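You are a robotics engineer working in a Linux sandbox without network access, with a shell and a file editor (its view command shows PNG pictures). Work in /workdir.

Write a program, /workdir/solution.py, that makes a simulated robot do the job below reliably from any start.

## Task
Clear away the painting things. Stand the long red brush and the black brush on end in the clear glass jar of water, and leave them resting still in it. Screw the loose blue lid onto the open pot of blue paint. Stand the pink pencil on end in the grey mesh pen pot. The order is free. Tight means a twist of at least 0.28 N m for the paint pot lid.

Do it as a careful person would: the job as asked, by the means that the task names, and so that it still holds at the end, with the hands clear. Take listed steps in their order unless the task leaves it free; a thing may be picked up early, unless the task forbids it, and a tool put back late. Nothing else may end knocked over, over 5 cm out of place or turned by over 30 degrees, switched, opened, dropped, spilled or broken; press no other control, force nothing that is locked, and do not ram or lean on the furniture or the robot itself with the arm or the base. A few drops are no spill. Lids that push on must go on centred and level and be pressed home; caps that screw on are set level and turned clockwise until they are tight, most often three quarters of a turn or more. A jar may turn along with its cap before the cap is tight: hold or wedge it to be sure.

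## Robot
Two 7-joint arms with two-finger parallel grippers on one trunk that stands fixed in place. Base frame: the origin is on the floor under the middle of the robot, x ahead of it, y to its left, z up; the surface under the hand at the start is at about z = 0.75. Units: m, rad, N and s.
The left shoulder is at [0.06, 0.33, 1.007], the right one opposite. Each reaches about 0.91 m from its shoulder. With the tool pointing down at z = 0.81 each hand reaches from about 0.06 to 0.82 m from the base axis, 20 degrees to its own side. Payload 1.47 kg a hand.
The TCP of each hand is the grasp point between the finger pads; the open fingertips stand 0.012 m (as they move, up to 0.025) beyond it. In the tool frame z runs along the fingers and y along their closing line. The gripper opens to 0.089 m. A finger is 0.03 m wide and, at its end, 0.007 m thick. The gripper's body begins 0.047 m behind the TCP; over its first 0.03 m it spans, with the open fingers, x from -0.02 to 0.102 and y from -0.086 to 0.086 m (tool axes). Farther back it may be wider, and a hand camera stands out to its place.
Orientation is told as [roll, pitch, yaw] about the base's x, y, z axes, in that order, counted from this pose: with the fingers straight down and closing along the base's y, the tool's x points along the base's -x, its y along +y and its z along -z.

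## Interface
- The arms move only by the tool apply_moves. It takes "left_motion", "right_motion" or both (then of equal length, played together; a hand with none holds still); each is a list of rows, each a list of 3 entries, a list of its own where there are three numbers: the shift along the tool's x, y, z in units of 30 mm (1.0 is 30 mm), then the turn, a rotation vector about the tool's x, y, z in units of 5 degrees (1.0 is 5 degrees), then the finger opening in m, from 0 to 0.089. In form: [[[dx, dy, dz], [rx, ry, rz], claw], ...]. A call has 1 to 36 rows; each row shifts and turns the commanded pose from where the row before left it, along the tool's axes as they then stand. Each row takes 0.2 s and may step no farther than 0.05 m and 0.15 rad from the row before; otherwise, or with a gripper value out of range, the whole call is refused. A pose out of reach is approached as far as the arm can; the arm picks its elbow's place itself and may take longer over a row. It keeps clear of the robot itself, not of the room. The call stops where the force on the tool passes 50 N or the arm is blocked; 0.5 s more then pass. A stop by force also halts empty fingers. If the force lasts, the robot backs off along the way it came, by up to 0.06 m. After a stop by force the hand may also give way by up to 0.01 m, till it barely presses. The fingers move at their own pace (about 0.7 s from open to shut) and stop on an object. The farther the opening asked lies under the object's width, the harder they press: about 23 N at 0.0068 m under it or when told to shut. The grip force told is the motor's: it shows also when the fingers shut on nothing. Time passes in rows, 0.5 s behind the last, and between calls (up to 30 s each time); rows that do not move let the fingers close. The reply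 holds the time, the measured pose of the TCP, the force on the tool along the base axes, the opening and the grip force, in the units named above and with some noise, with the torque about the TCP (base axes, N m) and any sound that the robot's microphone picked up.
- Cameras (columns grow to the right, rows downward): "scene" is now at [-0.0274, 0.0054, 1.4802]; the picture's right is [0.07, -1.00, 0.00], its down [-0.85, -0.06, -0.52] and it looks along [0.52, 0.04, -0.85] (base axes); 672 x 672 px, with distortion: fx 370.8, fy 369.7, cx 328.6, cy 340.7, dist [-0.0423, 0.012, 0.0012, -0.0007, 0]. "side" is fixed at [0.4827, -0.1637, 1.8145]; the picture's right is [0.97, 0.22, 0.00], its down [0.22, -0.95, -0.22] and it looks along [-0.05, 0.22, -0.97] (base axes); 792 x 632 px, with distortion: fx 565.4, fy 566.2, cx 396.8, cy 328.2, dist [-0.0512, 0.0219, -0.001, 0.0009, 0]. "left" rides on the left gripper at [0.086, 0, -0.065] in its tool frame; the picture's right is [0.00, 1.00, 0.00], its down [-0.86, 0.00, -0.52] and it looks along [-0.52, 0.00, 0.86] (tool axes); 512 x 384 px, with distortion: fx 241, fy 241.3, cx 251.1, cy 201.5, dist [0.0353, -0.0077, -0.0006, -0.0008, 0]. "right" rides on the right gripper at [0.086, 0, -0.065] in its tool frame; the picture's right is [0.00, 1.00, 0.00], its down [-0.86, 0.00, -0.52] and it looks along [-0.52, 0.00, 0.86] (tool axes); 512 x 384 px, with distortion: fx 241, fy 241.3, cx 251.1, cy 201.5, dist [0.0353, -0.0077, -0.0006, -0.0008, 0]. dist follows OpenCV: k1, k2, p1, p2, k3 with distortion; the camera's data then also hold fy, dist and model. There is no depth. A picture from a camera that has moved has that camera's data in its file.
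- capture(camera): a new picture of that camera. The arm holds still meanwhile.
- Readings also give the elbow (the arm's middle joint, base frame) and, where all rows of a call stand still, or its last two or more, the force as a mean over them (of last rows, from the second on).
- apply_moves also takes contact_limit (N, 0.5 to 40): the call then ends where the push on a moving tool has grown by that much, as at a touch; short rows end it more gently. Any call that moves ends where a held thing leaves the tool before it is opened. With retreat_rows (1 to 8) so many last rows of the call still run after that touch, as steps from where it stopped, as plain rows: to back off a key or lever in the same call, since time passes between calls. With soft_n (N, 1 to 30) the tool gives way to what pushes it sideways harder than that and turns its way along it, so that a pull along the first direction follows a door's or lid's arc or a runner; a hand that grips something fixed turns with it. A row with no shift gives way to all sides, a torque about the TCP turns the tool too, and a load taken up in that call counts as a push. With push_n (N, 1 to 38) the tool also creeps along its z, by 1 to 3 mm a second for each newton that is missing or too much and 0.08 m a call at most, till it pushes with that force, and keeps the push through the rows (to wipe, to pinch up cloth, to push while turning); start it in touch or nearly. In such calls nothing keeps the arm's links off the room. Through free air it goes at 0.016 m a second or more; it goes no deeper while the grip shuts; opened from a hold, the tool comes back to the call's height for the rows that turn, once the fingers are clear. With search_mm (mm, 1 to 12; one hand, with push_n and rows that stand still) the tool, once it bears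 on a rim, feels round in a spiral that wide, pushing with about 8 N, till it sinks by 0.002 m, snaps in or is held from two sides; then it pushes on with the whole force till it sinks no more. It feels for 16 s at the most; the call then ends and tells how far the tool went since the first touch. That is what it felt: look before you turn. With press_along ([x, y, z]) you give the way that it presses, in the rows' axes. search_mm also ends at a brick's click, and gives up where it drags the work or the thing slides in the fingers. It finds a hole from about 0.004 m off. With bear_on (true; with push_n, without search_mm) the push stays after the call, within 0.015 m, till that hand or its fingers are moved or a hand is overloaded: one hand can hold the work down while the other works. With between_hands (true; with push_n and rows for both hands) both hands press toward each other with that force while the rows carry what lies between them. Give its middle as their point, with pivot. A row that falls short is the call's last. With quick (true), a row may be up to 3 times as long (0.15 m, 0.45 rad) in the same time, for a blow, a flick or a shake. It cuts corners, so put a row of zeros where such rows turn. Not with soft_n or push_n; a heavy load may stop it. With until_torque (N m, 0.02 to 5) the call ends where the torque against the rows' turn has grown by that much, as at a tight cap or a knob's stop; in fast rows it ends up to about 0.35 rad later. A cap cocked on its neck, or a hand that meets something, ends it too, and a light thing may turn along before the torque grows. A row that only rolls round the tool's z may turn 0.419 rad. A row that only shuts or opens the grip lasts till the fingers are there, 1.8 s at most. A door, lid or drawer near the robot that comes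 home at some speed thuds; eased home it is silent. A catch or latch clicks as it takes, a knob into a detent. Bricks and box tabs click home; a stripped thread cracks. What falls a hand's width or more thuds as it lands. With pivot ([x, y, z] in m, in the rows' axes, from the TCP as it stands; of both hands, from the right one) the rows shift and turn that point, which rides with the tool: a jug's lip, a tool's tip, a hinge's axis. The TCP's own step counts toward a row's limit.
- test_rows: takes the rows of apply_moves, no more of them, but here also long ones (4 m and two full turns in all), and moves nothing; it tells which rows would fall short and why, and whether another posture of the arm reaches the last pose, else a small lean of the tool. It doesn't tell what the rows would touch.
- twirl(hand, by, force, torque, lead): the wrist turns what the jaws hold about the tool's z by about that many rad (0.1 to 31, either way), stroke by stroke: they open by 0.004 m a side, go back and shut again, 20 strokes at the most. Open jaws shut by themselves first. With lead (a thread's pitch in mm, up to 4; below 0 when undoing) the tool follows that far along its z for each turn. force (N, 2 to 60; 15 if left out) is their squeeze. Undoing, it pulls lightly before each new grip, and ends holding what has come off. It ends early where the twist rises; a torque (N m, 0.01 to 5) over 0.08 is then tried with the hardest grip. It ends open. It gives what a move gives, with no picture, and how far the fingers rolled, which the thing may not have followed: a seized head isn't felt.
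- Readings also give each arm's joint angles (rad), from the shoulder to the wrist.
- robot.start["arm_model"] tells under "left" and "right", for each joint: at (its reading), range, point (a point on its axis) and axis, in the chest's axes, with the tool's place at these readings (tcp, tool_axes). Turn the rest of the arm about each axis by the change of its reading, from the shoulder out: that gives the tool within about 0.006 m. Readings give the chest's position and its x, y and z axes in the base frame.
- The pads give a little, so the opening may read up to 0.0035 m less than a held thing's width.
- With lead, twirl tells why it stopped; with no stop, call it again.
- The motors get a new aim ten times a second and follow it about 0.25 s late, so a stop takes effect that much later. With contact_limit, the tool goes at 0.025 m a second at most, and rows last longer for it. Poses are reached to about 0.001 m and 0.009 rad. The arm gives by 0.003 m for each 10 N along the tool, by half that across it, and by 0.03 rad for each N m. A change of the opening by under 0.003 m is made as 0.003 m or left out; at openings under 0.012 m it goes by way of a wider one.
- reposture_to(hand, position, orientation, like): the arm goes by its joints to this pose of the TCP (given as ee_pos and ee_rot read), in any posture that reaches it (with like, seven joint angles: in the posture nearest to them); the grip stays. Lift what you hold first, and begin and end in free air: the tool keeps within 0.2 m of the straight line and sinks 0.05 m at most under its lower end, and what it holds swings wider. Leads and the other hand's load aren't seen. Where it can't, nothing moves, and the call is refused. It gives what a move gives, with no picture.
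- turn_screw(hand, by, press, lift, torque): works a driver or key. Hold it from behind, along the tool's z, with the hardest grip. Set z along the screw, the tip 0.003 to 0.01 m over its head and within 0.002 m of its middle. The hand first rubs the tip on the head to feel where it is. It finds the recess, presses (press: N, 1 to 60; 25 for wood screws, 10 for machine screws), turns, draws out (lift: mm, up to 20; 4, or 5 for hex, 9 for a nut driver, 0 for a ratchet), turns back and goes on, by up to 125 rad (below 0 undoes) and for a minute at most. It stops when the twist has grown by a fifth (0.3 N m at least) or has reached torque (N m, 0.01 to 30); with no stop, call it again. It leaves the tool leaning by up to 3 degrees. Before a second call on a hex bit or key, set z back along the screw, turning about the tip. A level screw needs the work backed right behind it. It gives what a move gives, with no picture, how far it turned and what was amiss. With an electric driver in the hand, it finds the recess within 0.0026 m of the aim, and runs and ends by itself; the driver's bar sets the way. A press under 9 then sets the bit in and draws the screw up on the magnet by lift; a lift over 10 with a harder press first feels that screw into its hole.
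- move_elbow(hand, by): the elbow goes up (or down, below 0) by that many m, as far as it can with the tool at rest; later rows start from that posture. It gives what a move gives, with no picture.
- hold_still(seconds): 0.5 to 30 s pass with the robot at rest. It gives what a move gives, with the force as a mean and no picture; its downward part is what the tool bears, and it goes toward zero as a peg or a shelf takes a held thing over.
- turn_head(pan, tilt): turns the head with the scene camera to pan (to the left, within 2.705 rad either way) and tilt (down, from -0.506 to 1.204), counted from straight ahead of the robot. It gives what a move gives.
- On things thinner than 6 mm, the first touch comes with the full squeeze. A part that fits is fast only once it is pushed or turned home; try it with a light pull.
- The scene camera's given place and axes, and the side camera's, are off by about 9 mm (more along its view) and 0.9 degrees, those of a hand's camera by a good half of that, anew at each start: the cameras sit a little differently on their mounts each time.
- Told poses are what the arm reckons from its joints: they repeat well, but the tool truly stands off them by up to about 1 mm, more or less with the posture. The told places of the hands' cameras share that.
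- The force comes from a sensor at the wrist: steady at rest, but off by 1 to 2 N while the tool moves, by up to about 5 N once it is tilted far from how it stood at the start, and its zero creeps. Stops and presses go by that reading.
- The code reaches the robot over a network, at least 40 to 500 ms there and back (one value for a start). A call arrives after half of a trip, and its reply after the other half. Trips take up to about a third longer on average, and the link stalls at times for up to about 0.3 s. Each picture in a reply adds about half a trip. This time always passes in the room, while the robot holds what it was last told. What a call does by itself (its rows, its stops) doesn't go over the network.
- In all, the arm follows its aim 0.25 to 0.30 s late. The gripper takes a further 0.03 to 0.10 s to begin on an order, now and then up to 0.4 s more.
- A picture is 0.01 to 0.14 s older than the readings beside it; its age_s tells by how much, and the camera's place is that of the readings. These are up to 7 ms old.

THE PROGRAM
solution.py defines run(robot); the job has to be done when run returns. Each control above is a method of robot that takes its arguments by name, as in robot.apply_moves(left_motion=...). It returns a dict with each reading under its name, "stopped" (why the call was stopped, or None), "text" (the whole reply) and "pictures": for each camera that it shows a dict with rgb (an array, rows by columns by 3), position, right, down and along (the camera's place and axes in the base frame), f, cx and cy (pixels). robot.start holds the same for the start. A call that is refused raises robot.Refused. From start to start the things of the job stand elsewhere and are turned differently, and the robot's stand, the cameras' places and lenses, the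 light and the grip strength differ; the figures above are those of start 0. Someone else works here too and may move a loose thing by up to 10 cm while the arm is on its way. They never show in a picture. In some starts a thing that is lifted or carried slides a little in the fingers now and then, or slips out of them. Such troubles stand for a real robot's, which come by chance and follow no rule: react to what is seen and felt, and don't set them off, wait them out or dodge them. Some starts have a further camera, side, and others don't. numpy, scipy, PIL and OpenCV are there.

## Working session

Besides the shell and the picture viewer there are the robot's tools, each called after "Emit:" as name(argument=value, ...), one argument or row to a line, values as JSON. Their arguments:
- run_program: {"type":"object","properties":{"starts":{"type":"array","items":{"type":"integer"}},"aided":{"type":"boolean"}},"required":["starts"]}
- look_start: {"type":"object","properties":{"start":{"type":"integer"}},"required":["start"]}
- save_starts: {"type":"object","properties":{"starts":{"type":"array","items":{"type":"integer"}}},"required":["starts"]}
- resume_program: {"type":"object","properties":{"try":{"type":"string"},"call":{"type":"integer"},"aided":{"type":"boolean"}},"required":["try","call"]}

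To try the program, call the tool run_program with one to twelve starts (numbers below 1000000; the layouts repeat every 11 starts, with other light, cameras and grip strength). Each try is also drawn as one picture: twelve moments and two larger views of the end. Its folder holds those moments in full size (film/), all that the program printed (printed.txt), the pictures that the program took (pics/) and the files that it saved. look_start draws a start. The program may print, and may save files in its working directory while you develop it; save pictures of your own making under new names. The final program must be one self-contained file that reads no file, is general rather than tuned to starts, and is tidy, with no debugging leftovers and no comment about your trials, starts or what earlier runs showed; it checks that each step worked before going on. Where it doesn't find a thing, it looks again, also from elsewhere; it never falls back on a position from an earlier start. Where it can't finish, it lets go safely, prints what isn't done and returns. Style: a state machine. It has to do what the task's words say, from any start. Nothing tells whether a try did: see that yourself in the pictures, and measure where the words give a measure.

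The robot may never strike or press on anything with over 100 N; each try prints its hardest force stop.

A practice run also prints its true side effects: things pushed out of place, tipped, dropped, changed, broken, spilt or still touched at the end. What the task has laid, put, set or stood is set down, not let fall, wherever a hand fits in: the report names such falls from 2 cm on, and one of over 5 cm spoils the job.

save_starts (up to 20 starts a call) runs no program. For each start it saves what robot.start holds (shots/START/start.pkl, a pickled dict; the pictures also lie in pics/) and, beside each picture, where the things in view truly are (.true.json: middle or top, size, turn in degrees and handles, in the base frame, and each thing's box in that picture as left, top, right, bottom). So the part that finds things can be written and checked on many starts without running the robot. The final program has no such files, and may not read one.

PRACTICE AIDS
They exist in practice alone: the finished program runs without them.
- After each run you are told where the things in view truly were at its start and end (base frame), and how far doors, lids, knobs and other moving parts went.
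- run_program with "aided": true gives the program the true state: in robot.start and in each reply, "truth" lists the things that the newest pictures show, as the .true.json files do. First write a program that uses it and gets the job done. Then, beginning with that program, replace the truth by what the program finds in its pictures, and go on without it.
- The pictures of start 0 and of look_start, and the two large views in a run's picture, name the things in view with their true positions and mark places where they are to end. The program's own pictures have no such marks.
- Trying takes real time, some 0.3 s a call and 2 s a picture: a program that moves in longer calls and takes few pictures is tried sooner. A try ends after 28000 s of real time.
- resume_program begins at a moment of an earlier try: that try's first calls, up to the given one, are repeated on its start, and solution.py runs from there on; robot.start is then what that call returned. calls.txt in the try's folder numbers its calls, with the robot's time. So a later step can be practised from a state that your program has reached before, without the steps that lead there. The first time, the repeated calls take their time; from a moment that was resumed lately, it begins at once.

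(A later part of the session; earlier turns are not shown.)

```bash
cd /workdir && cat src/60_eyes.py src/70_handling.py src/80_sticks.py src/90_machine.py
```

```text
# ------------------------------------------------------------------------------ looking

SURVEY_SPOTS = ((0.55, 0.28), (0.56, 0.04), (0.56, -0.08), (0.53, -0.33))
MORE_SURVEY_SPOTS = ((0.47, 0.44), (0.66, 0.20), (0.45, 0.10), (0.45, -0.16), (0.66, -0.22), (0.47, -0.48))
CALIBRATION_POSES = (
    (0, 0.000, 0.000, 0.155), (45, 0.055, 0.070, 0.155), (90, 0.000, 0.000, 0.270),
    (135, 0.055, -0.070, 0.155), (180, 0.000, 0.000, 0.155),
)
SAFE_HEIGHT = 0.14


class Eyes:
    """Takes pictures with the hands' cameras and keeps the scene up to date from them."""

    def __init__(self, body, scene, planner):
        self.body, self.scene, self.planner = body, scene, planner
        self.corrections = {}

    def take(self, arm):
        picture = self.body.robot.capture(camera=arm.name)["pictures"][arm.name]
        own = place_balls(hand_balls(round(arm.opening, 3)), *arm.pose)[:-CAMERA_BALLS]
        other = self.body.other(arm)
        others = other.balls()[:None if other.load is None else -len(other.load.balls)]
        return View(picture, self.corrections.get(arm.name, np.zeros(6)), np.vstack([own, others]))

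    def look_down(self, arm, spot, height=0.39):
        self.planner.park(self.body.other(arm))
        routes = [Route(0.02 * lean, [viewpoint(at_height(spot, 0), height, rad(90 - lean), math.pi, roll)], None)
                  for lean in (0, 12, 26) for roll in around(45)]
        self.planner.begin(self.planner.plans(arm, routes), "look down at the table")
        return self.take(arm)

    def look_across(self, arm, vessel, stick, across, keep_off, tried):
        """Takes the camera to a place not yet tried, from where it sees the vessel and the stick over it."""
        kind, xy = ROUNDS[vessel], self.scene.rounds[vessel]
        points = np.vstack([ring(at_height(xy, FACES[vessel].height), kind.radius, 6),
                            stick.point(np.linspace(0.0, 0.095, 6))])
        in_the_way = np.vstack([self.body.other(arm).balls()[:LINK_BALLS + len(hand_balls(0.0))],
                                self.scene.balls((vessel,))])
        routes = []
        for distance, elevation, azimuth, roll in itertools.product(
                (0.26, 0.33, 0.4, 0.48), (38, 50), around(15), around(90)):
            pose = viewpoint(at_height(xy, kind.height + 0.01), distance, rad(elevation), azimuth, roll)
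            hand = place_balls(hand_balls(WIDE_OPEN), *pose)
            if self.scene.clearance(hand) < 0.03 or gap_between(hand, keep_off) < 0.04:
                continue
            cost = 8 * np.mean(unseen(pose, points, np.vstack([in_the_way, hand[:-CAMERA_BALLS]])))
            cost += 4 * sum(np.linalg.norm(pose.world(CAMERA_PLACE) - place) < 0.12 for place in tried)
            cost += 2.5 * (1.0 - abs(heading(azimuth) @ across)) + 4 * distance + 0.015 * elevation
            routes.append(Route(cost, [pose], None))
        plans = self.planner.plans(arm, routes, most=120, tries=8, keep_off=keep_off)
        self.planner.begin(plans, f"look at the {vessel}")
        return self.take(arm)

    def calibrate(self, arm):
        """Finds how the camera sits on its mount, from pictures of the lid from several sides."""
        spots = [spot for spot in SURVEY_SPOTS + MORE_SURVEY_SPOTS if spot[1] * arm.side > -0.1]
        for spot in sorted(spots, key=lambda spot: abs(spot[1])):
            lid = find_round(self.look_down(arm, spot), "lid")
            if lid:
                break
        else:
            raise Setback("the lid is nowhere to be seen")
        target, routes = at_height(lid.place, 0.0), []
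        inward = unit(np.cross(UP, (arm.kinematics.shoulder - target) * (1, 1, 0)))
        for lean, first in itertools.product(np.radians([0, 18, 36]), around(15)):
            poses = []
            for turn, *offset in CALIBRATION_POSES:
                R = rotation(lean * inward) @ tool_axes(-UP, heading(first - rad(turn)))
                pose = Pose(target - R @ offset, R)
                height = lowest(place_balls(hand_balls(WIDE_OPEN), *pose)) - TABLE
                poses.append(pose.backed(max(0.0, SAFE_HEIGHT - height) / math.cos(lean)))
            routes.append(Route(2 * lean, poses, None))
        plan = self.planner.begin(self.planner.plans(arm, routes, most=72), "look at the lid")
        views = []
        for pose in plan.route.poses:
            arm.go(pose)
            views.append(self.take(arm))
        correction = fit_mount(views, lid.place)
        if correction is None:
            raise Setback("the pictures of the lid do not agree")
        self.corrections[arm.name] = correction

    def survey(self):
        """Looks the table over, from more places if a thing is missing, and sets up the scene anew."""
        views, rounds, sticks = [], {}, {}
        for spots in (SURVEY_SPOTS, None, MORE_SURVEY_SPOTS):
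            if spots is None:
                spots = [rounds[name] for name in {STICKS[name].vessel for name in STICKS if name not in sticks}
                         if name in rounds]
            views += [self.look_down(self.body.arms["left" if spot[1] > 0 else "right"], spot) for spot in spots]
            rounds = read_rounds(views, self.scene.rounds)
            sticks = {name: seen.place for name in STICKS if (seen := read_stick(views, name, rounds))}
            if len(sticks) == len(STICKS) and len(rounds) + ("closed pot" in rounds) == 4:
                break
        self.scene.rounds, self.scene.sticks = rounds, sticks
        self.scene.clutter = Clutter(views, self.scene)

    def refresh(self, view, needed=None):
        """Follows the loose things in view to where they are now. Returns whether the needed one is seen."""
        found = False
        for name, xy in self.scene.rounds.items():
            seen = find_round(view, name, xy, 0.48 if name == needed else 0.7)
            if seen and (name == needed or np.linalg.norm(seen.place - xy) > 0.01):
                self.scene.move_round(name, seen.place)
                found |= name == needed
        for name, stick in self.scene.sticks.items():
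            seen = not stick.stands and find_lying(view, name, stick, 0.42 if name == needed else 0.62)
            if seen and lies_free(seen.place, self.scene.rounds):
                self.scene.sticks[name] = seen.place
                found |= name == needed
        return found

    def locate(self, view, name):
        if not self.refresh(view, name):
            raise Setback(f"the {name} is not where it was")
# ----------------------------------------------------------------------------- handling

HOVER = 0.125
# How far a hand leans where it hovers over a thing and where it grasps it.
Lean = namedtuple("Lean", "up down")


class Handling:
    """What the work on the lid and the work on the sticks have in common."""

    def __init__(self, body, scene, planner, eyes):
        self.body, self.scene, self.planner, self.eyes = body, scene, planner, eyes

    def reach_for(self, name, routes, arms=None):
        """Hovers over the thing with one of the arms and looks, anew if it has moved. Returns the arm and its way."""
        for _ in range(4):
            choice = routes()
            plans = [self.planner.plans(arm, choice) for arm in arms or self.body.arms.values()]
            if not any(plans):
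                return None, None
            plans = min(filter(None, plans), key=lambda found: found[0].cost)
            arm = plans[0].arm
            self.planner.park(self.body.other(arm))
            plan = self.planner.begin(plans, f"reach the {name}")
            self.eyes.locate(self.eyes.take(arm), name)
            for route in routes():
                distance, angle = route.poses[-1].gap(plan.route.poses[-1])
                if route.detail == plan.route.detail and route.cost < math.inf and distance < 0.02 and angle < 0.2:
                    return arm, route
        raise Setback(f"the {name} does not stay in one place")

    def lay_down(self, arm):
        """Lays what the hand holds on a free stretch of the table, if it can be in reach of both arms."""
        load, far_shoulder = arm.load, self.body.other(arm).kinematics.shoulder
        height = (load.balls[:, 2] + load.balls[:, 3]).max()
        spots = [(x, y) for x in np.arange(0.47, 0.68, 0.03) for y in np.arange(-0.42, 0.43, 0.03)]
        routes = []
        for angle in around(30):
            R = tool_axes(-UP, heading(angle))
            places = np.array([at_height(spot, height) for spot in spots])
            thing, hand = place_balls(load.balls, places, R), place_balls(arm.shape(), places, R)
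            gap = self.scene.clearance(hand, ("table",))
            cost = (squeeze(gap, 0.04) + squeeze(self.scene.clearance(thing, ("table",)), 0.08)
                    + 4 * np.linalg.norm(places - arm.pose.p, axis=1) + 0.3 * arm.pose.gap(Pose(places, R))[1]
                    + 8 * np.maximum(0.0, np.linalg.norm((places - far_shoulder)[:, :2], axis=1) - 0.68))
            free = (gap > 0.015) & (self.scene.clutter_gap(thing) > 0.012) & (thing[..., 0].min(axis=1) > NEAR_EDGE)
            routes += [Route(cost[i], [Pose(places[i] + HOVER * UP, R), Pose(places[i], R)], None)
                       for i in np.flatnonzero(free)]
        hover, down = self.planner.begin(self.planner.plans(arm, routes), f"lay the {load.name} down").route.poses
        self.eyes.refresh(self.eyes.take(arm))
        if self.scene.tightness(arm.shape(), [hover, down], 0.004, 0.004, ("table",)) == math.inf:
            raise Setback("the free place is taken")
        if not arm.feel(down.shifted(-0.03 * UP), step=0.005):
            raise Setback(f"the {load.name} does not meet the table")
        arm.release(arm.opening + 0.014)
        arm.go(hover)
        arm.set_fingers(WIDE_OPEN)

    def let_go(self, arm):
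        """As a last resort, lowers what the hand holds where it is and opens only once it is borne."""
        start = arm.pose
        if arm.feel(Pose(at_height(start.p, 0.0), start.R), step=0.005):
            arm.release(arm.opening + 0.014)
            arm.move(start)

    def withdraw(self, arm):
        """Takes a hand up to free air, backwards first if that is the freer way."""
        start = arm.pose
        rise = max(0.0, TABLE + 0.22 - start.p[2]) * UP
        if arm.load is None:
            arm.set_fingers(max(arm.claw, arm.opening + 0.012 * arm.holds()))
            ways = [[start.backed(by), start.backed(by).shifted(rise)] for by in (0.0, 0.04, 0.08)]
        else:
            ways = [[start.shifted(rise + 0.04 * UP * (abs(start.R[2, 2]) < 0.9))]]

        def room(way):
            path = subdivide([start] + way, 0.01, 0.1)
            balls = place_balls(arm.shape(), np.array([a.p for a in path]), start.R)
            gaps = np.minimum(self.scene.clearance(balls), gap_between(balls, self.body.other(arm).balls()))
            return np.minimum(gaps - 0.01, 0.0).sum() + 10 * min(gaps[-1] - 0.03, 0.0)

        way = max(ways, key=room)
        if start.gap(way[-1])[0] > 0.001:
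            arm.move(*way, step=0.01, contact_limit=10)
        if arm.load is None:
            arm.set_fingers(WIDE_OPEN)
# --------------------------------------------------------------------------- the sticks

STICK_OPENING = 0.02
LEANS = (Lean(0.0, 0.0), Lean(rad(12), 0.0), Lean(rad(12), rad(6)))
Stance = namedtuple("Stance", "azimuth aside roll")


class StickWork(Handling):
    """Picks the pencil and the brushes off the table and stands them in their vessels."""
    flipped = False

    def _grasp_routes(self, name, grips, either_way, leans):
        """Down onto the stick with the fingertips on the table, the camera towards the stick's top."""
        stick, hand, routes = self.scene.sticks[name], hand_balls(STICK_OPENING), []
        for (rank, grip), flipped, lean in itertools.product(enumerate(grips), (False, True)[:1 + either_way], leans):
            way = stick.reversed() if flipped else stick
            grasp = Pose(way.point(grip), tool_axes(-UP, way.direction)).leaned(lean.down)
            grasp = grasp.backed(fingertip(STICK_OPENING))
            grasp = grasp.shifted((TABLE - lowest(place_balls(hand, *grasp))) * UP)
            raised = grasp.leaned(lean.up)
            poses = [raised.shifted(0.15 * UP + 0.02 * way.direction), raised.shifted(0.11 * UP), grasp]
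            cost = self.scene.tightness(hand, poses, 0.003, 0.015, ("table", name))
            routes.append(Route(cost + 0.2 * rank + 2 * lean.up + 20 * lean.down, poses, (grip, flipped, *lean)))
        return routes

    def take(self, name):
        """Picks the stick up by its handle. Returns the arm, or None if no hand gets at the handle."""
        kind = STICKS[name]
        return self._pick(name, lambda: self._grasp_routes(name, kind.grips, kind.either_end, LEANS[:2]))

    def shift(self, name):
        """Moves the stick, held wherever there is room, to where its handle can be taken."""
        length = STICKS[name].length
        grips = sorted(np.arange(0.02, length - 0.015, 0.015), key=lambda grip: abs(grip - length / 2))
        arm = self._pick(name, lambda: self._grasp_routes(name, grips, True, LEANS))
        if arm is None:
            raise Setback(f"no hand gets at the {name}")
        self.lay_down(arm)

    def _pick(self, name, routes):
        arm, route = self.reach_for(name, routes)
        if arm is None:
            return None
        _, above, grasp = route.poses
        arm.set_fingers(STICK_OPENING)
        arm.go(above, grasp.shifted(0.014 * UP))
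        if arm.touch_down(0.02) is None or arm.pose.p[2] > grasp.p[2] + 0.003:
            raise Setback(f"the fingers do not reach the table beside the {name}")
        if not 0.004 < arm.set_fingers(0.0) < 2 * STICKS[name].radius + 0.003:
            raise Setback(f"the fingers did not close on the {name}")
        stick, self.flipped = self.scene.sticks.pop(name), route.detail[1]
        stick = stick.reversed() if self.flipped else stick
        self._note_stick(arm, name, Stick(*(arm.pose.local(stick) * (1, 0, 1))))
        arm.go(above)
        return arm

    @staticmethod
    def _note_stick(arm, name, held):
        arm.load = Load(name, held, held.balls(STICKS[name].radius))

    @staticmethod
    def _check_held(arm):
        if not arm.holds():
            raise Setback(f"the {arm.load.name} has slipped out of the fingers")

    def _standing_route(self, arm, stance):
        """Foot first through the vessel's mouth, down to a lean against the rim, and away."""
        held, kind = arm.load.place, STICKS[arm.load.name]
        vessel, xy = ROUNDS[kind.vessel], self.scene.rounds[kind.vessel]
        u, side = heading(stance.azimuth), stance.aside * heading(stance.azimuth + math.pi / 2)
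        reach = math.sqrt((vessel.bore - kind.radius - 0.004) ** 2 - stance.aside ** 2)
        foot = at_height(xy, vessel.floor + 0.002) + side - 0.45 * reach * u
        lean = unit(at_height(xy, vessel.height) + side + reach * u - foot)
        R = rotation(stance.roll * lean) @ tool_axes(np.cross(lean, np.cross(u, lean)), lean)
        R = R @ tool_axes(np.cross(held.direction, (0, 1, 0)), held.direction).T
        feet = [at_height(xy, vessel.height + 0.025) + side, at_height(xy, vessel.height - 0.015) + side, foot]
        inward = [Pose(place - R @ held.foot, R) for place in feet]
        outward = [inward[-1].backed(0.045), inward[-1].backed(0.055).shifted(0.09 * UP)]
        cost = abs(stance.roll) + 25 * abs(stance.aside)
        cost += self.scene.tightness(arm.load.balls, inward, 0.002, 0.009, ("table", kind.vessel))
        if cost < math.inf:
            cost += self.scene.tightness(hand_balls(0.024), inward + outward, 0.004, 0.025)
        return Route(cost, inward + outward, stance)

    def stand(self, arm):
        """Stands the held stick in its vessel while the other hand's camera watches."""
        name, watcher = arm.load.name, self.body.other(arm)
        vessel = STICKS[name].vessel
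        stances = [Stance(*values) for values in itertools.product(
            around(20), (0.0, -0.008, 0.008, -0.014, 0.014), np.radians([0, -25, 25, -50, 50]))]
        tried = []
        for _ in range(5):
            self.planner.park(watcher)
            routes = [self._standing_route(arm, stance) for stance in stances]
            plan = self.planner.begin(self.planner.plans(arm, routes, most=150, tries=8), f"the {vessel}")
            keep_off = self.planner.arm_balls(arm, plan.postures).reshape(-1, 4)
            stick = Stick(*arm.pose.world(arm.load.place))
            view = self.eyes.look_across(watcher, vessel, stick, arm.pose.R[:, 1], keep_off, tried)
            tried.append(view.camera.p)
            route = self._line_up(arm, plan.route, view)
            if route and self._insert(arm, route):
                break
            stances = [stance for stance in stances if stance.azimuth != plan.route.detail.azimuth]
        else:
            raise Setback(f"the {name} does not go into the {vessel}")
        self.scene.sticks[name] = Stick(*arm.pose.world(arm.load.place))
        arm.release(0.024)
        arm.go(route.poses[3], step=0.015)
        arm.go(route.poses[4])
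        arm.set_fingers(WIDE_OPEN)

    def _line_up(self, arm, planned, view):
        """Corrects the route till the picture shows the foot over the mouth. None if it needs a new plan."""
        name = arm.load.name
        for _ in range(3):
            self._check_held(arm)
            seen = find_held(view, name, arm.pose, arm.load.place, self.flipped)
            if seen:
                self._note_stick(arm, name, seen.place)
            if not self.eyes.refresh(view, STICKS[name].vessel) or not seen:
                return None
            route = self._standing_route(arm, planned.detail)
            distance, angle = route.poses[0].gap(planned.poses[0])
            if route.cost == math.inf or distance > 0.025 or angle > 0.2 or not arm.reaches(*route.poses):
                return None
            correction = np.linalg.norm(route.poses[0].world(seen.place.foot) - arm.pose.world(seen.place.foot))
            arm.go(route.poses[0])
            if correction < 0.008:
                return route
            view = self.eyes.take(self.body.other(arm))
        return None

    def _insert(self, arm, route):
        """Lowers the stick till its foot stands. Takes it out again if it is not in the vessel."""
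        over, mouth, down = route.poses[:3]
        vessel = STICKS[arm.load.name].vessel
        planned = self.scene.rounds[vessel]
        touched = arm.feel(mouth, down.shifted(0.008 * UP), step=0.005) or arm.feel(down.shifted(-0.014 * UP))
        self._check_held(arm)
        seen = find_round(self.eyes.take(self.body.other(arm)), vessel, planned, 0.4)
        moved = seen and np.linalg.norm(seen.place - planned) > 0.008
        if touched and arm.pose.p[2] < down.p[2] + 0.012 and not moved:
            return True
        arm.go(*[pose for pose in (mouth, over) if pose.p[2] > arm.pose.p[2]], step=0.015)
        return False

    def check(self, name):
        """Makes sure, with both hands' cameras, that the stick stands in its vessel and has come to rest."""
        vessel, before = STICKS[name].vessel, None
        for _ in range(6):
            self.body.rest(1.5)
            views = [self.eyes.take(arm) for arm in self.body.arms.values()]
            seen = find_standing(views, name, self.scene.rounds[vessel])
            if seen is None:
                break
            self.scene.sticks[name] = seen.place
            if before and standing_match(views, name, before.foot[None], before.direction[None]) > 0.85 * seen.score:
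                return
            before = seen.place
        raise Setback(f"the {name} is not seen to rest in the {vessel}")
# ------------------------------------------------------------------------ state machine

JOBS = {
    "lid": "screw the lid tight onto the paint pot",
    "pencil": "stand the pencil in the pen pot",
    "black brush": "stand the black brush in the jar",
    "red brush": "stand the red brush in the jar",
}
MOST_ATTEMPTS = 9
MOST_SETBACKS = 36
State = enum.Enum("State", """
    CALIBRATE SURVEY CHOOSE
    TAKE_LID TURN_LID_OVER SEAT_LID START_THREAD TIGHTEN
    INSPECT_LID TAKE_LID_OFF SHIFT_POT RETURN_POT
    TAKE_STICK SHIFT_STICK STAND_STICK CHECK_STICK
    RECOVER FINISH LET_GO DONE""")
LAST_RESORT = {State.FINISH: State.LET_GO, State.LET_GO: State.DONE}


class ClearAway:
    """The job as a state machine. Each state is a method that returns the next state."""

    def __init__(self, robot):
        self.robot, self.body, self.scene = robot, Body(robot), Scene()
        self.planner = Planner(self.body, self.scene)
        self.eyes = Eyes(self.body, self.scene, self.planner)
        parts = self.body, self.scene, self.planner, self.eyes
        self.lid, self.sticks = LidWork(*parts), StickWork(*parts)
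        self.done, self.attempts, self.setbacks = set(), Counter(), 0
        self.job = self.arm = self.route = self.pot_home = None
        self.threaded = self.just_surveyed = False

    def run(self):
        state = State.CALIBRATE
        while state is not State.DONE:
            try:
                state = getattr(self, state.name.lower())()
            except (Setback, self.robot.Refused) as trouble:
                print(f"{state.name}: {trouble}")
                self.setbacks += 1
                state = LAST_RESORT.get(state, State.RECOVER if self.setbacks < MOST_SETBACKS else State.FINISH)
        for job, words in JOBS.items():
            print("done:" if job in self.done else "NOT DONE:", words)

    def calibrate(self):
        for arm in self.body.arms.values():
            if arm.name not in self.eyes.corrections and self.attempts[arm.name] < 3:
                self.attempts[arm.name] += 1
                self.eyes.calibrate(arm)
        return State.SURVEY

    def survey(self):
        self.eyes.survey()
        for name in STICKS:
            standing = name in self.scene.sticks and self.scene.sticks[name].stands
            (self.done.add if standing else self.done.discard)(name)
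        if "closed pot" not in self.scene.rounds:
            self.done.discard("lid")
            self.threaded = False
        self.just_surveyed = True
        return State.CHOOSE

    def choose(self):
        rounds, sticks = self.scene.rounds, self.scene.sticks
        left = [job for job in JOBS if job not in self.done and self.attempts[job] < MOST_ATTEMPTS]
        just_surveyed, self.just_surveyed = self.just_surveyed, False
        pot_away = self.pot_home is not None and self.lid.pot_name in rounds
        if pot_away and "lid" not in left and self.attempts["pot"] < 3:
            return State.RETURN_POT
        if not left:
            return State.FINISH if just_surveyed else State.SURVEY
        self.job = min(left, key=lambda job: self.attempts[job] // 3)
        self.planner.variety = 0.3 * min(self.attempts[self.job], 3)
        self.attempts[self.job] += 1
        if self.job == "lid" and "closed pot" in rounds:
            return State.INSPECT_LID
        if self.job == "lid" and "lid" in rounds and "open pot" in rounds:
            return State.TAKE_LID
        if self.job in sticks and STICKS[self.job].vessel in rounds:
            return State.TAKE_STICK
        raise Setback(f"did not find what it takes to {JOBS[self.job]}")

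    def take_lid(self):
        seaters = self.lid.seaters(self.scene.rounds["open pot"])
        if not seaters:
            return State.SHIFT_POT
        self.arm, upturned = self.lid.take(seaters)
        return State.TURN_LID_OVER if upturned else State.SEAT_LID

    def turn_lid_over(self):
        self.arm = self.lid.turn_over(self.arm)
        return State.SEAT_LID

    def seat_lid(self):
        self.route = self.lid.seat(self.arm)
        return State.START_THREAD

    def start_thread(self):
        self.lid.start_thread(self.arm, self.route)
        self.threaded = True
        return State.TIGHTEN

    def tighten(self):
        twist = self.lid.tighten()
        if twist is None:
            return State.SHIFT_POT
        print(f"the lid is tight at a twist of {twist:.2f} N m")
        self.done.add("lid")
        return State.CHOOSE

    def inspect_lid(self):
        self.arm, self.route = self.lid.hover_over_lid_on_pot()
        if self.arm is None:
            return State.TIGHTEN if self.threaded else State.SHIFT_POT
        if not self.lid.sits_right(self.arm):
            return State.TAKE_LID_OFF
        if self.threaded:
            return State.TIGHTEN
        self.lid.grip_on_pot(self.arm, self.route)
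        return State.START_THREAD

    def take_lid_off(self):
        self.lid.take_off(self.arm, self.route)
        return State.SURVEY

    def shift_pot(self):
        if self.pot_home is None:
            self.pot_home = self.scene.rounds[self.lid.pot_name]
        self.lid.move_pot(self.lid.roomy_place())
        return State.CHOOSE

    def return_pot(self):
        self.attempts["pot"] += 1
        if np.linalg.norm(self.scene.rounds[self.lid.pot_name] - self.pot_home) > 0.035:
            self.lid.move_pot(self.pot_home)
        self.pot_home = None
        return State.CHOOSE

    def take_stick(self):
        self.arm = self.sticks.take(self.job)
        return State.STAND_STICK if self.arm else State.SHIFT_STICK

    def shift_stick(self):
        self.sticks.shift(self.job)
        return State.SURVEY

    def stand_stick(self):
        self.sticks.stand(self.arm)
        return State.CHECK_STICK

    def check_stick(self):
        self.sticks.check(self.job)
        self.done.add(self.job)
        return State.CHOOSE

    def recover(self):
        """Gets both hands up and empty, so that the table can be looked over afresh."""
        arms = sorted(self.body.arms.values(), key=lambda arm: (arm.load is not None, -arm.pose.p[2]))
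        for arm in arms:
            arm.aim = arm.pose
            if not arm.holds():
                arm.load = None
            self.sticks.withdraw(arm)
        for arm in arms:
            if arm.load:
                self.planner.park(self.body.other(arm))
                self.sticks.lay_down(arm)
        return State.CALIBRATE

    def finish(self):
        self.recover()
        for arm in self.body.arms.values():
            self.planner.park(arm)
        self.body.rest(2.0)
        return State.DONE

    def let_go(self):
        for arm in self.body.arms.values():
            if arm.load and arm.holds():
                self.sticks.let_go(arm)
        return State.DONE


def run(robot):
    ClearAway(robot).run()
```

```bash
cd /workdir && cat src/75_lid.py; cat exp/inject.py exp/inject_lid.py exp/trace.py
```

```text
# ------------------------------------------------------------------------------ the lid

LID = ROUNDS["lid"]
POTS = ("open pot", "closed pot")
LID_OPENING, POT_OPENING, ASKEW_LID_OPENING = 0.062, 0.07, 0.076
SQUEEZE = 0.018
LID_IN_HAND = 0.0115
LID_TOP_ON_RIM = 0.062
LID_TOP_SEATED = 0.060
LID_TOP_SCREWED = 0.054
POT_WEIGHT = 1.0
LID_LEANS = [Lean(rad(up), rad(down)) for up, down in ((0, 0), (-12, 0), (12, 0), (-12, -12), (12, 12))]
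MOST_TURN = rad(450)
TIGHT_AIM = 0.45
TIGHT_ENOUGH = 0.39
Sweep = namedtuple("Sweep", "heading turn")
Stroke = namedtuple("Stroke", "heading first last")


def grasp_from_above(xy, height, angle, lean, width):
    """The pose with the fingertips down at that height, when they have closed to the width."""
    R = tool_axes(-UP, heading(angle)) @ rotation([0, lean, 0])
    return Pose(at_height(xy, height + FINGER_HALF_WIDTH * abs(math.sin(lean))), R).backed(fingertip(width))


class LidWork(Handling):
    """Puts the lid on the paint pot and screws it tight."""

    @staticmethod
    def _grip_round(arm, name, way, opening):
        """Comes in through the poses, the last stretch slowly, and closes on the lid or the pot."""
        width = 2 * ROUNDS[name].radius
        arm.set_fingers(opening)
        arm.go(*way[:-1])
        if arm.move(way[-1], step=0.005, contact_limit=4):
            if arm.pose.gap(way[-1])[0] > 0.006:
                raise Setback(f"the fingers do not get round the {name}")
            arm.go(arm.aim.backed(0.003))
        if abs(arm.set_fingers(width - SQUEEZE) - width) > 0.004:
            raise Setback(f"the fingers did not close on the {name}")

    def _taking_routes(self):
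        """Down onto the lid on the table. The hand leans only for a longer reach."""
        routes = []
        for angle, lean in itertools.product(around(15), LID_LEANS):
            raised, grasp = (grasp_from_above(self.scene.rounds["lid"], 0.0009, angle, by, 0.047) for by in lean)
            way = [raised.shifted(0.1 * UP), grasp.shifted(0.03 * UP), grasp]
            cost = self.scene.tightness(hand_balls(LID_OPENING), way, 0.003, 0.02, ("table", "lid"))
            routes.append(Route(cost + 4 * abs(lean.up) + 20 * abs(lean.down), way, (angle, *lean)))
        return routes

    def _seating_routes(self, pot, opening=LID_OPENING):
        """Down onto the pot, turned so that the wrist has room for a long turn of the lid."""
        place, routes = at_height(pot, LID_TOP_SCREWED + LID_IN_HAND), []
        for angle, turn in itertools.product(around(10), np.radians([200, 100, 40])):
            seated = Pose(place, tool_axes(-UP, heading(angle)))
            way = [seated.shifted(0.085 * UP)] + [seated.turned(-part * UP, place) for part in np.linspace(0, turn, 5)]
            cost = self.scene.tightness(hand_balls(opening), way, 0.003, 0.015, POTS)
            routes.append(Route(cost - turn, way, Sweep(angle, turn)))
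        return routes

    def seaters(self, pot):
        """The arms that can set the lid onto the pot, if it stands there."""
        routes = self._seating_routes(pot)
        return [arm for arm in self.body.arms.values() if self.planner.plans(arm, routes)]

    def take(self, preferred):
        """Picks the lid up, with a preferred arm if one gets at it. Returns the arm and whether the lid is upturned."""
        for arms in (preferred, None):
            arm, route = self.reach_for("lid", self._taking_routes, arms)
            if arm:
                break
        else:
            raise Setback("no hand gets at the lid")
        top = at_height(self.scene.rounds["lid"], LID.height)
        upturned = is_hollow(self.eyes.take(arm), top)
        self._grip_round(arm, "lid", route.poses, LID_OPENING)
        self._note_lid(arm, arm.pose.local(top))
        del self.scene.rounds["lid"]
        arm.go(*route.poses[1::-1])
        return arm, upturned

    def _handover_route(self, giver, place, roll):
        """The giver holds the lid out sideways. The detail is the routes on which the other hand can take it."""
        R = tool_axes((0, -giver.side, 0), UP) @ rotation([0, 0, roll])
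        give = Pose(place - R @ (giver.load.place + (0, 0, LID.height)), R)
        takes = []
        for side in (-1, 1):
            take = Pose(place, tool_axes(-R[:, 2], side * R[:, 1])).backed(LID_IN_HAND)
            way = [take.backed(0.1), take.backed(0.03), take]
            takes.append(Route(self.scene.tightness(hand_balls(WIDE_OPEN), way, 0.02, 0.06), way, None))
        way = [give, give.backed(0.1)]
        cost = self.scene.tightness(giver.shape(), way, 0.02, 0.06) + min(take.cost for take in takes)
        return Route(cost + 6 * (place[2] - TABLE) + abs(place[1]), way, takes)

    def turn_over(self, giver):
        """Hands the upturned lid to the other hand, which takes it from the opposite side. Returns that arm."""
        taker = self.body.other(giver)
        self.planner.park(taker)
        routes = [self._handover_route(giver, at_height((x, y), height), roll) for x, y, height, roll
                  in itertools.product((0.5, 0.58), (-0.1, 0.0, 0.1), (0.17, 0.24, 0.31), around(90, 45))]
        giving = self.planner.begin(self.planner.plans(giver, routes), "hold the lid out").route
        taking = self.planner.begin(self.planner.plans(taker, giving.detail, tries=40), "take the lid over").route
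        if not giver.holds():
            raise Setback("the lid has slipped out of the fingers")
        self._grip_round(taker, "lid", taking.poses, LID_OPENING)
        self._note_lid(taker, np.array([0.0, 0.0, LID_IN_HAND]))
        giver.release(LID_OPENING)
        giver.go(giving.poses[1])
        giver.set_fingers(WIDE_OPEN)
        self.planner.park(giver)
        return taker

    def hover_over_lid_on_pot(self):
        """Returns the arm that has gone over the closed pot and its way down, or None for both."""
        return self.reach_for("closed pot",
                              lambda: self._seating_routes(self.scene.rounds["closed pot"], ASKEW_LID_OPENING))

    def grip_on_pot(self, arm, route):
        """Closes on the lid where it lies on the pot."""
        top = at_height(self.scene.rounds["closed pot"], LID_TOP_SCREWED + 0.003)
        grasp = Pose(at_height(top, LID_TOP_SCREWED + LID_IN_HAND), route.poses[1].R)
        self._grip_round(arm, "lid", [grasp.shifted(0.04 * UP), grasp], ASKEW_LID_OPENING)
        self._note_lid(arm, arm.pose.local(top))

    def take_off(self, arm, route):
        """Lifts a lid that lies askew off the pot and lays it on the table."""
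        unloaded = arm.weight()
        self.grip_on_pot(arm, route)
        arm.go(arm.aim.shifted(0.012 * UP), step=0.004)
        if arm.weight() - unloaded > 0.6 * POT_WEIGHT:
            arm.feel(arm.aim.shifted(-0.02 * UP))
            arm.release(ASKEW_LID_OPENING)
            raise Setback("the pot comes along with the lid")
        self.scene.rounds["open pot"] = self.scene.rounds.pop("closed pot")
        arm.go(route.poses[0])
        self.lay_down(arm)

    @staticmethod
    def _note_lid(arm, top):
        arm.load = Load("lid", top, np.column_stack([ring(top + (0, 0, 0.006), 0.018, 12), np.full(12, 0.006)]))

    def _see_held_lid(self, arm, view):
        """The middle of the lid's top in the base frame, if the lid still lies well in the fingers."""
        disc = fit_lid(view, arm.pose.world(arm.load.place), LID_IN_FINGERS) if arm.holds() else None
        if disc is None:
            raise Setback("the lid is not seen to lie level in the fingers")
        top = arm.pose.local(disc.centre)
        self._note_lid(arm, top)
        if disc.tilt > rad(4) or abs(top[0]) > 0.008 or abs(top[2] - LID_IN_HAND) > 0.006:
            raise Setback("the lid has slid in the fingers")
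        return disc.centre

    def seat(self, arm):
        """Sets the lid level onto the pot's neck. Returns the route, which tells how far the wrist may turn."""
        route, nudge, misses = self._plan_over_pot(arm), np.zeros(3), 0
        for _ in range(10):
            hover, view = route.poses[0], self.eyes.take(arm)
            top = self._see_held_lid(arm, view)
            self.eyes.locate(view, "open pot")
            over_rim = at_height(self.scene.rounds["open pot"], LID_TOP_ON_RIM + 0.005)
            if np.linalg.norm((over_rim - top)[:2]) > 0.015:
                route = self._plan_over_pot(arm)
                continue
            arm.settle(Pose(arm.pose.p + over_rim + nudge - top, hover.R))
            bearing = arm.touch_down(0.018, force=3.0)
            if bearing is not None:
                if self._is_seated(arm):
                    return route
                # A lid that is off centre bears on the rim with the side to which it has to go.
                nudge += 0.0011 * unit((bearing - arm.pose.R @ arm.load.place) * (1, 1, 0))
                misses += 1
                if misses > 3:
                    arm.move(arm.aim, arm.aim, arm.aim, push_n=8, search_mm=4)
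                    if self._is_seated(arm):
                        return route
            arm.go(Pose(at_height(arm.pose.p, hover.p[2] - TABLE), hover.R))
        raise Setback("the lid does not go onto the pot")

    def _plan_over_pot(self, arm):
        plans = self.planner.plans(arm, self._seating_routes(self.scene.rounds["open pot"]))
        return self.planner.begin(plans, "get the lid over the pot").route

    def _is_seated(self, arm):
        if not arm.holds():
            raise Setback("the lid has slipped out of the fingers")
        reckoned = arm.pose.world(arm.load.place)
        disc = fit_lid(self.eyes.take(arm), reckoned, LID_IN_FINGERS_ON_POT)
        if disc and disc.tilt > rad(8):
            raise Setback("the lid has tilted in the fingers")
        return LID_TOP_SCREWED - 0.002 < (disc.centre if disc else reckoned)[2] - TABLE < LID_TOP_SEATED

    def start_thread(self, arm, route):
        """Turns the lid most of the way down, pressing so that the table holds the pot back."""
        axis, start = arm.pose.world(arm.load.place), arm.aim
        turning = [start.turned(-part * UP, axis) for part in np.linspace(0, route.detail.turn, 26)]
        arm.move(*[start] * 4, *turning, turn=0.15, push_n=12)
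        self.scene.rounds.pop("open pot", None)
        self.scene.rounds["closed pot"] = arm.pose.world(arm.load.place)[:2]
        arm.release(LID_OPENING)
        arm.go(arm.aim.shifted(0.06 * UP))
        arm.set_fingers(WIDE_OPEN)
        self._check_lid(arm, LID_TOP_SEATED)

    def sits_right(self, arm, highest=LID_TOP_SEATED):
        """Whether the lid is seen level, the right way up and no higher on the pot than it should be."""
        view, top = self.eyes.take(arm), at_height(self.scene.rounds["closed pot"], LID_TOP_SCREWED)
        disc = fit_lid(view, top, FACES["closed pot"])
        if disc is None or disc.tilt > rad(3) or is_hollow(view, disc.centre):
            return False
        self.scene.rounds["closed pot"] = disc.centre[:2]
        return LID_TOP_SCREWED - 0.004 < disc.centre[2] - TABLE < highest

    def _check_lid(self, arm, highest):
        if not self.sits_right(arm, highest):
            raise Setback("the lid does not sit right on the pot")

    def _holding_route(self, pot, angle):
        """The hand that holds the pot comes in low along the heading, its camera on top."""
        u, pitch = heading(angle), rad(25)
        low, past = 0.003 + FINGER_HALF_WIDTH * math.cos(pitch), 0.010 - FINGER_HALF_WIDTH * math.sin(pitch)
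        hold = Pose(at_height(pot, low) + past * u, tool_axes(math.cos(pitch) * u - math.sin(pitch) * UP, UP))
        hold = hold.backed(fingertip(0.052))
        before = hold.shifted(0.03 * UP - 0.06 * u)
        way = [before.shifted(0.12 * UP), before, hold]
        return Route(self.scene.tightness(hand_balls(POT_OPENING), way, 0.004, 0.02, ("table", *POTS)), way, angle)

    def _turning_route(self, pot, stroke):
        """The hand that turns the lid leans away from the other one and swings round the pot's axis."""
        u, lean, axis = heading(stroke.heading), rad(22), at_height(pot, 0.044)
        grip = Pose(axis, tool_axes(-math.sin(lean) * u - math.cos(lean) * UP, u)).backed(fingertip(0.047))
        first, last = grip.turned(stroke.first * UP, axis), grip.turned(stroke.last * UP, axis)
        way = [first.backed(0.1).shifted(0.04 * u), first.backed(0.03), first, last, last.backed(0.09)]
        cost = self.scene.tightness(hand_balls(LID_OPENING), way, 0.004, 0.02, POTS)
        return Route(cost - 2 * (stroke.first - stroke.last), way, stroke)

    def _tightening_plans(self, pot):
        """Pairs of plans, for the holding arm and the turning arm, the best first."""
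        holding = [self._holding_route(pot, angle) for angle in around(10)]
        turning = [self._turning_route(pot, Stroke(route.detail, rad(first), rad(last)))
                   for route in holding if route.cost < math.inf for first, last in ((17, -17), (17, -1), (1, -17))]
        pairs = []
        for holder in self.body.arms.values():
            turner = self.body.other(holder)
            holds = {plan.route.detail: plan for plan in self.planner.plans(holder, holding, tries=24)}
            wanted = [route for route in turning if route.detail.heading in holds]
            for turn in self.planner.plans(turner, wanted, most=120, tries=20):
                hold = holds[turn.route.detail.heading]
                links = self.planner.arm_balls(turner, turn.postures)[:, :LINK_BALLS].reshape(-1, 4)
                gap = gap_between(self.planner.arm_balls(holder, hold.postures), links).min()
                if gap > 0.03:
                    pairs.append((hold.cost + turn.cost + squeeze(gap, 0.08), hold, turn))
        return [pair[1:] for pair in sorted(pairs, key=lambda pair: pair[0])]

    @property
    def pot_name(self):
        return "closed pot" if "closed pot" in self.scene.rounds else "open pot"

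    def _pot_passes(self, place):
        """Whether the pot can go straight to the place and stand there."""
        start, radius = self.scene.rounds[self.pot_name], ROUNDS[self.pot_name].radius
        path = np.array(ball_chain(at_height(start, 0.01), at_height(place, 0.01), radius, 10))
        return self.scene.clearance(path[1:], ("table", *POTS)) > 0.005

    def roomy_place(self):
        """The nearest place to which the pot can go straight and where the hands get at it."""
        pot, radius = self.scene.rounds[self.pot_name], ROUNDS[self.pot_name].radius
        for distance in (0.03, 0.06, 0.09, 0.12, 0.16):
            found = []
            for place in ring(at_height(pot, 0.0), distance, 12):
                if (self._pot_passes(place) and self.scene.clutter_gap(np.append(place, radius)[None]) > 0
                        and self.seaters(place)):
                    found += [(hold.cost + turn.cost, *place[:2]) for hold, turn in self._tightening_plans(place)[:1]]
            if found:
                return np.array(min(found)[1:])
< truncated lines 276-279 >
... level and barely off the table, to the place."""
        name = self.pot_name

        def routes():
            found = []
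            for angle, lean in itertools.product(around(15), np.radians([0, -20, 20])):
                start = grasp_from_above(self.scene.rounds[name], 0.019, angle, lean, 0.052)
                end = grasp_from_above(place, 0.019, angle, lean, 0.052)
                way = [start.shifted(0.12 * UP), start.shifted(0.06 * UP), start, end, end.shifted(0.1 * UP)]
                cost = self.scene.tightness(hand_balls(POT_OPENING), way, 0.003, 0.02, ("table", name))
                found.append(Route(cost + abs(lean) if self._pot_passes(place) else math.inf, way, (angle, lean)))
            return found

        arm, route = self.reach_for(name, routes)
        if arm is None:
            raise Setback("no hand gets at the paint pot")
        end, away = route.poses[3:]
        self._grip_round(arm, name, route.poses[:3], POT_OPENING)
        arm.go(arm.aim.shifted(0.004 * UP), end.shifted(0.004 * UP), step=0.006)
        arm.feel(end.shifted(-0.01 * UP))
        self.scene.rounds[name] = place
        arm.release(POT_OPENING)
        arm.go(away)
        arm.set_fingers(WIDE_OPEN)
        self.eyes.locate(self.eyes.take(arm), name)

    def tighten(self):
        """Holds the pot with one hand and turns the lid with the other. Returns the twist, or None without room."""
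        planned = self.scene.rounds["closed pot"]
        for hold, turn in self._tightening_plans(planned)[:5]:
            holder, turner = hold.arm, turn.arm
            self.planner.park(holder)
            if (self.planner.travel(turn) and turner.reaches(*turn.route.poses[1:])
                    and self.planner.travel(hold) and holder.reaches(*hold.route.poses[1:])):
                break
        else:
            return None
        turner.set_fingers(LID_OPENING)
        holder.set_fingers(POT_OPENING)
        self.eyes.locate(self.eyes.take(turner), "closed pot")
        pot = self.scene.rounds["closed pot"]
        holding, turning = self._holding_route(pot, hold.route.detail), self._turning_route(pot, turn.route.detail)
        if np.linalg.norm(pot - planned) > 0.015 or holding.cost + turning.cost == math.inf:
            raise Setback("the paint pot has been moved")
        holder.go(*holding.poses[:2])
        holder.go(holding.poses[2], step=0.01, contact_limit=4)
        if abs(holder.set_fingers(0.035) - 0.051) > 0.004:
            raise Setback("the fingers did not close on the paint pot")
        self.eyes.locate(self.eyes.take(turner), "closed pot")
        turning = self._turning_route(self.scene.rounds["closed pot"], turning.detail)
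        twist = self._turn_till_tight(holder, turner, turning)
        turner.go(turner.aim.backed(0.09))
        holder.set_fingers(POT_OPENING)
        holder.go(*holding.poses[1::-1])
        for arm in (holder, turner):
            arm.set_fingers(WIDE_OPEN)
        self._check_lid(turner, LID_TOP_SCREWED + 0.003)
        return twist

    def _turn_till_tight(self, holder, turner, route):
        near, first = route.poses[1:3]
        axis, stroke = at_height(self.scene.rounds["closed pot"], 0.0), route.detail.first - route.detail.last

        def twist_now():
            return (turner.wrench_about(axis) - holder.wrench_about(axis))[1, 2] / 2

        turner.go(near)
        for _ in range(int(MOST_TURN / stroke)):
            if not holder.holds():
                raise Setback("the paint pot has slipped out of the fingers")
            turner.go(first, step=0.01, contact_limit=6)
            unloaded = twist_now()
            if abs(turner.set_fingers(2 * LID.radius - SQUEEZE) - 2 * LID.radius) > 0.003:
                raise Setback("the fingers did not close on the lid")
            turned = twist = most = 0.0
            while turned < stroke and twist < TIGHT_AIM:
                turned = min(stroke, turned + rad(6 if twist < 0.2 else 3))
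                turner.go(first.turned(-turned * UP, axis))
                twist = twist_now() - unloaded
                most = max(most, twist)
            turner.set_fingers(LID_OPENING)
            if most > TIGHT_ENOUGH:
                return most
            turner.go(turner.aim.backed(0.015), first.backed(0.015))
        raise Setback("the lid turns on and on without getting tight")
# ---- dev: own fault injection for the sticks; the fault is chosen by the layout
FAULTS=['swing30','swing60','swing85','over0','over25','over40','mouth','lean','shift','swing95','over30']
JOBS.pop('lid')
MOST_ATTEMPTS=4
ONCE=set()
def once(x):
    if x in ONCE: return False
    ONCE.add(x); return True
def fault(name): return FAULTS[(DEV['pick']+4*list(STICKS).index(name))%len(FAULTS)]
def drop(arm,f): print('inject',arm.load.name,f); arm.release(0.02); raise Setback('injected '+f)
_travel=Planner.travel
def travel(self,plan,*a):
    arm=plan.arm
    if arm.load and DEV['state']=='stand_stick' and fault(arm.load.name).startswith('swing') and ('s',arm.load.name) not in ONCE:
        sw=arm.swing; goal=plan.postures[0]
        def swing(posture,pose=None,halvings=2):
            if posture is goal or np.allclose(posture,goal):
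                if once(('s',arm.load.name)):
                    f=fault(arm.load.name); sw(arm.posture+(goal-arm.posture)*int(f[5:])/100); drop(arm,f)
            return sw(posture,pose,halvings)
        arm.swing=swing
        try: return _travel(self,plan,*a)
        finally: del arm.swing
    return _travel(self,plan,*a)
Planner.travel=travel
_ins=StickWork._insert
def ins(self,arm,route):
    f=fault(arm.load.name)
    if f[:4] in('over','mout') and once(('i',arm.load.name)):
        if f=='mouth': arm.go(route.poses[1])
        else: arm.go(arm.aim.shifted(int(f[4:])*1e-3*arm.aim.R[:,1]))
        drop(arm,f)
    return _ins(self,arm,route)
StickWork._insert=ins
_st=StickWork.take
def st(self,name):
    global LEANS
    f=fault(name)
    if f in('lean','shift') and once(('t',name)):
        print('inject',name,f)
        if f=='lean': LEANS=KEEP[2:]
        return None
    LEANS=KEEP
    return _st(self,name)
KEEP=LEANS
StickWork.take=st
_sv=ClearAway.survey
def sv(self):
    r=_sv(self)
    if 'pick' not in DEV:
        pots=[(.642,.085),(.555,-.061),(.435,-.009),(.68,.031),(.462,.041),(.529,-.029),(.375,.041),(.392,.093),(.483,.069),(.639,.13),(.689,.089)]
        DEV['pick']=int(np.linalg.norm(np.array(pots)-self.scene.rounds['open pot'],axis=1).argmin())
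    return r
ClearAway.survey=sv
# ---- dev: own fault injection; the fault is chosen by the layout
FAULTS=['flip','off3','off6','off12','seated','lean','flip','off3','off6','off12','drop3']
for j in ('pencil','black brush','red brush'): JOBS.pop(j)
MOST_ATTEMPTS=5
ONCE=set()
def once(x):
    if x in ONCE: return False
    ONCE.add(x); return True
def fault(): return FAULTS[DEV['pick']%len(FAULTS)]
_seat=LidWork.seat
def seat(self,arm):
    f=fault()
    if f=='flip' and once('seat'):
        self.turn_over(arm); raise Setback('injected flip')
    if f=='seated' and once('seat'):
        _seat(self,arm); arm.release(LID_OPENING); ONCE.add('pretend'); raise Setback('injected seated')
    if f[:3] in('dro','off') and once('seat'):
        route=self._plan_over_pot(arm); view=self.eyes.take(arm); top=self._see_held_lid(arm,view); self.eyes.locate(view,'open pot')
        off,h=(int(f[4:])*1e-3,0.12) if f[:3]=='dro' else (int(f[3:])*1e-3,0.075)
        arm.go(Pose(arm.pose.p+at_height(self.scene.rounds['open pot'],h)+off*heading(1.0)-top,route.poses[0].R))
        arm.release(LID_OPENING); raise Setback('injected '+f)
    return _seat(self,arm)
LidWork.seat=seat
_sl=LidWork.sits_right
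def sl(self,*a): return False if 'pretend' in ONCE and once('pretended') else _sl(self,*a)
LidWork.sits_right=sl
_lt=LidWork.take
def lt(self,arms):
    global LID_LEANS
    keep=LID_LEANS
    if fault()=='lean' and once('take'): LID_LEANS=keep[3:]
    try: return _lt(self,arms)
    finally: LID_LEANS=keep
LidWork.take=lt
_gr=LidWork._grip_round
def gr(arm,name,way,*a): _gr(arm,name,way,*a); log('       gripped',name,arm.opening,'lean %.0f'%np.degrees(np.arccos(-way[-1].R[2,2])),arm.read('contact_force'))
LidWork._grip_round=staticmethod(gr)
_we=Arm.weight
def we(self): r=_we(self); log('       weight',r); return r
Arm.weight=we
wrap('is_hollow',lambda r,*a: str(r))
_sv=ClearAway.survey
def sv(self):
    r=_sv(self)
    if 'pick' not in DEV:
        pots=[(.642,.085),(.555,-.061),(.435,-.009),(.68,.031),(.462,.041),(.529,-.029),(.375,.041),(.392,.093),(.483,.069),(.639,.13),(.689,.089)]
        DEV['pick']=int(np.linalg.norm(np.array(pots)-self.scene.rounds['open pot'],axis=1).argmin()); print('fault',fault()); log('fault',fault())
    return r
ClearAway.survey=sv

# ---- dev: logging and saving of views
import pickle, time, builtins, traceback
np.set_printoptions(precision=4, suppress=True, linewidth=160)
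NAMES={'art brush':'red brush','paste brush':'black brush','coloured pencil':'pencil','rinsing jar':'jar','pen pot':'pen pot','paint pot':'pot','paint pot lid':'lid'}
LOG=open('log.txt','w'); DEV={'n':0,'state':'','body':None}
def log(*a): print('%6.1f'%DEV['body'].readings['time'],*a,file=LOG,flush=True)
def truths(rep):
    return {NAMES[t['name']]:t for t in rep.get('truth',[]) if t['name'] in NAMES and not (t['name']=='coloured pencil' and t['centre'][0]>0.85)}
class Tap:
    def __init__(s,r): s.r=r; s.last=None; s.calls=0
    def __getattr__(s,k):
        v=getattr(s.r,k)
        if k in('start','Refused'): return v
        def f(**kw):
            s.calls+=1
            try: rep=v(**kw)
            except s.r.Refused as e: log('   refused',k,str(e)[:200]); raise
            if k=='capture': s.last=rep
            if rep.get('stopped') and 'as much as was asked' not in rep['stopped']: log('   stopped',k,s.calls,rep['stopped'][:160])
            if k=='test_rows' and 'fall short' in rep['text']: log('   short',rep['text'][:200])
            for l in rep.get('text','').split('\n'):
                if 'sound' in l.lower() or 'heard' in l.lower(): log('   sound',s.calls,l[:160])
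            return rep
        return f
_vi=View.__init__
def vinit(self,picture,correction,robot_balls): _vi(self,picture,correction,robot_balls); self.robot_balls=robot_balls
View.__init__=vinit
_take=Eyes.take
def take(self,arm):
    v=_take(self,arm); rep=self.body.robot.last; v.truth=truths(rep); v.n=DEV['n']; DEV['n']+=1
    caller=traceback.extract_stack(limit=2)[0].name
    d=dict(picture=rep['pictures'][arm.name],truth=v.truth,all=rep.get('truth'),hand=arm.name,state=DEV['state'],caller=caller,balls=v.robot_balls,correction=self.corrections.get(arm.name),
        arms={a.name:dict(p=a.pose.p,R=a.pose.R,opening=a.opening,load=a.load and (a.load.name,np.array(a.load.place))) for a in self.body.arms.values()},
        rounds=dict(self.scene.rounds),sticks={k:np.array(s) for k,s in self.scene.sticks.items()},job=DEV.get('job'))
    pickle.dump(d,open('v%03d.pkl'%v.n,'wb')); log('   view',v.n,arm.name,caller,'call',self.body.robot.calls)
    return v
Eyes.take=take
def wrap_state(name):
    f=getattr(ClearAway,name)
    def g(self):
        DEV['state']=name; DEV['job']=self.job; log(name.upper(),self.job,'call',self.robot.calls,'cpu %.0f'%time.process_time())
        try: return f(self)
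        except Exception as e: log('!!',repr(e)); raise
    setattr(ClearAway,name,g)
for s in State:
    if s.name!='DONE': wrap_state(s.name.lower())
_begin=Planner.begin
def begin(self,plans,what):
    try: p=_begin(self,plans,what)
    except Setback:
        log('   noplan',what,len(plans),[round(float(self.room(q.arm,q.postures[:1])[0]),3) for q in plans[:6]],plans and self.room(plans[0].arm,plans[0].arm.posture[None])); raise
    if not what.startswith(('park','look down')): log('   plan',what,p.arm.name,'n',len(plans),'rank',[id(q) for q in plans].index(id(p)),'cost %.2f route %.2f'%(p.cost,p.route.cost),np.array(p.route.detail) if p.route.detail is not None and 'lid out' not in what else p.route.poses[0].p)
    return p
Planner.begin=begin
def mm(x): return np.round(1e3*np.asarray(x),1)
def wrap(name,tell):
    f=globals()[name]
    def g(*a,**k):
        r=f(*a,**k); t=tell(r,*a,**k)
        if t: log('      ',name,t)
        return r
    globals()[name]=g
def t_lid(r,view,guess,face):
    t=view.truth.get('lid'); p=view.truth.get('pot')
    return 'none' if r is None else 'z %.1f tilt %.1f from guess %s'%(1e3*(r.centre[2]-TABLE),np.degrees(r.tilt),mm(r.centre-guess))+(' err %s lid-pot true %s'%(mm(r.centre-t['centre']-0.006*UP),mm(np.subtract(t['centre'],p['centre'])[:2])) if t and p else '')
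wrap('fit_lid',t_lid)
def t_held(r,view,name,tool,guess,flipped):
    t=view.truth.get(name)
    return 'none' if r is None else '%.2f foot-guess %s'%(r.score,mm(r.place.foot-guess.foot))+(' err %s'%mm(r.place.middle-tool.local(t['centre'])) if t else '')
wrap('find_held',t_held)
def t_stand(r,views,name,xy):
    if DEV['state']!='check_stick': return
    t=views[0].truth.get(name) or views[-1].truth.get(name)
    return 'none' if r is None else '%.2f %s'%(r.score,[round(float(standing_match([v],name,r.place.foot[None],r.place.direction[None])[0]),2) for v in views])+(' err %s'%mm(r.place.middle-t['centre']) if t else '')
wrap('find_standing',t_stand)
wrap('fit_mount',lambda r,*a: 'none' if r is None else '%s %s'%(mm(r[:3]),np.round(np.degrees(r[3:]),2)))
def tell(sc): return ' '.join('%s %s'%(n,np.round(x,3)) for n,x in sc.rounds.items())+' | '+' '.join('%s %s%s'%(n,np.round(s.middle[:2],3),'UP' if s.stands else '') for n,s in sc.sticks.items())
_survey=Eyes.survey
def survey(self): _survey(self); log('   scene',tell(self.scene))
Eyes.survey=survey
_refresh=Eyes.refresh
def refresh(self,view,needed=None):
    a=dict(self.scene.rounds); b=dict(self.scene.sticks); r=_refresh(self,view,needed)
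    o=['%s %s'%(n,mm(x-a[n])) for n,x in self.scene.rounds.items() if n==needed or np.linalg.norm(x-a[n])>.008]+['%s %s'%(n,mm(s.foot-b[n].foot)) for n,s in self.scene.sticks.items() if n==needed or np.linalg.norm(s.foot-b[n].foot)>.012]
    log('       refresh',needed,r,*o); return r
Eyes.refresh=refresh
_td=Arm.touch_down
def td(self,depth,force=1.5):
    c=self.robot.calls; z=self.pose.p[2]; r=_td(self,depth,force); log('       touch','sank',mm(z-self.pose.p[2]),'calls',self.robot.calls-c,'F',self.read('contact_force'),'at',None if r is None else mm(r)[:2]); return r
Arm.touch_down=td
def run(robot):
    m=ClearAway(Tap(robot)); DEV['body']=m.body; DEV['m']=m; m.run(); log('END cpu %.0f'%time.process_time())
_wa=Arm.wrench_about
def wa(self,point):
    r=_wa(self,point)
    if DEV['state']=='tighten': DEV.setdefault('tw',[]).append(r[1,2])
    return r
Arm.wrench_about=wa
_tt=LidWork._turn_till_tight
def tt(self,*a):
    DEV['tw']=[]
    try: return _tt(self,*a)
    finally: log('       twist',len(DEV['tw'])//2,'turner',np.round(DEV['tw'][::2][-12:],2),'holder',np.round(DEV['tw'][1::2][-12:],2))
LidWork._turn_till_tight=tt
```

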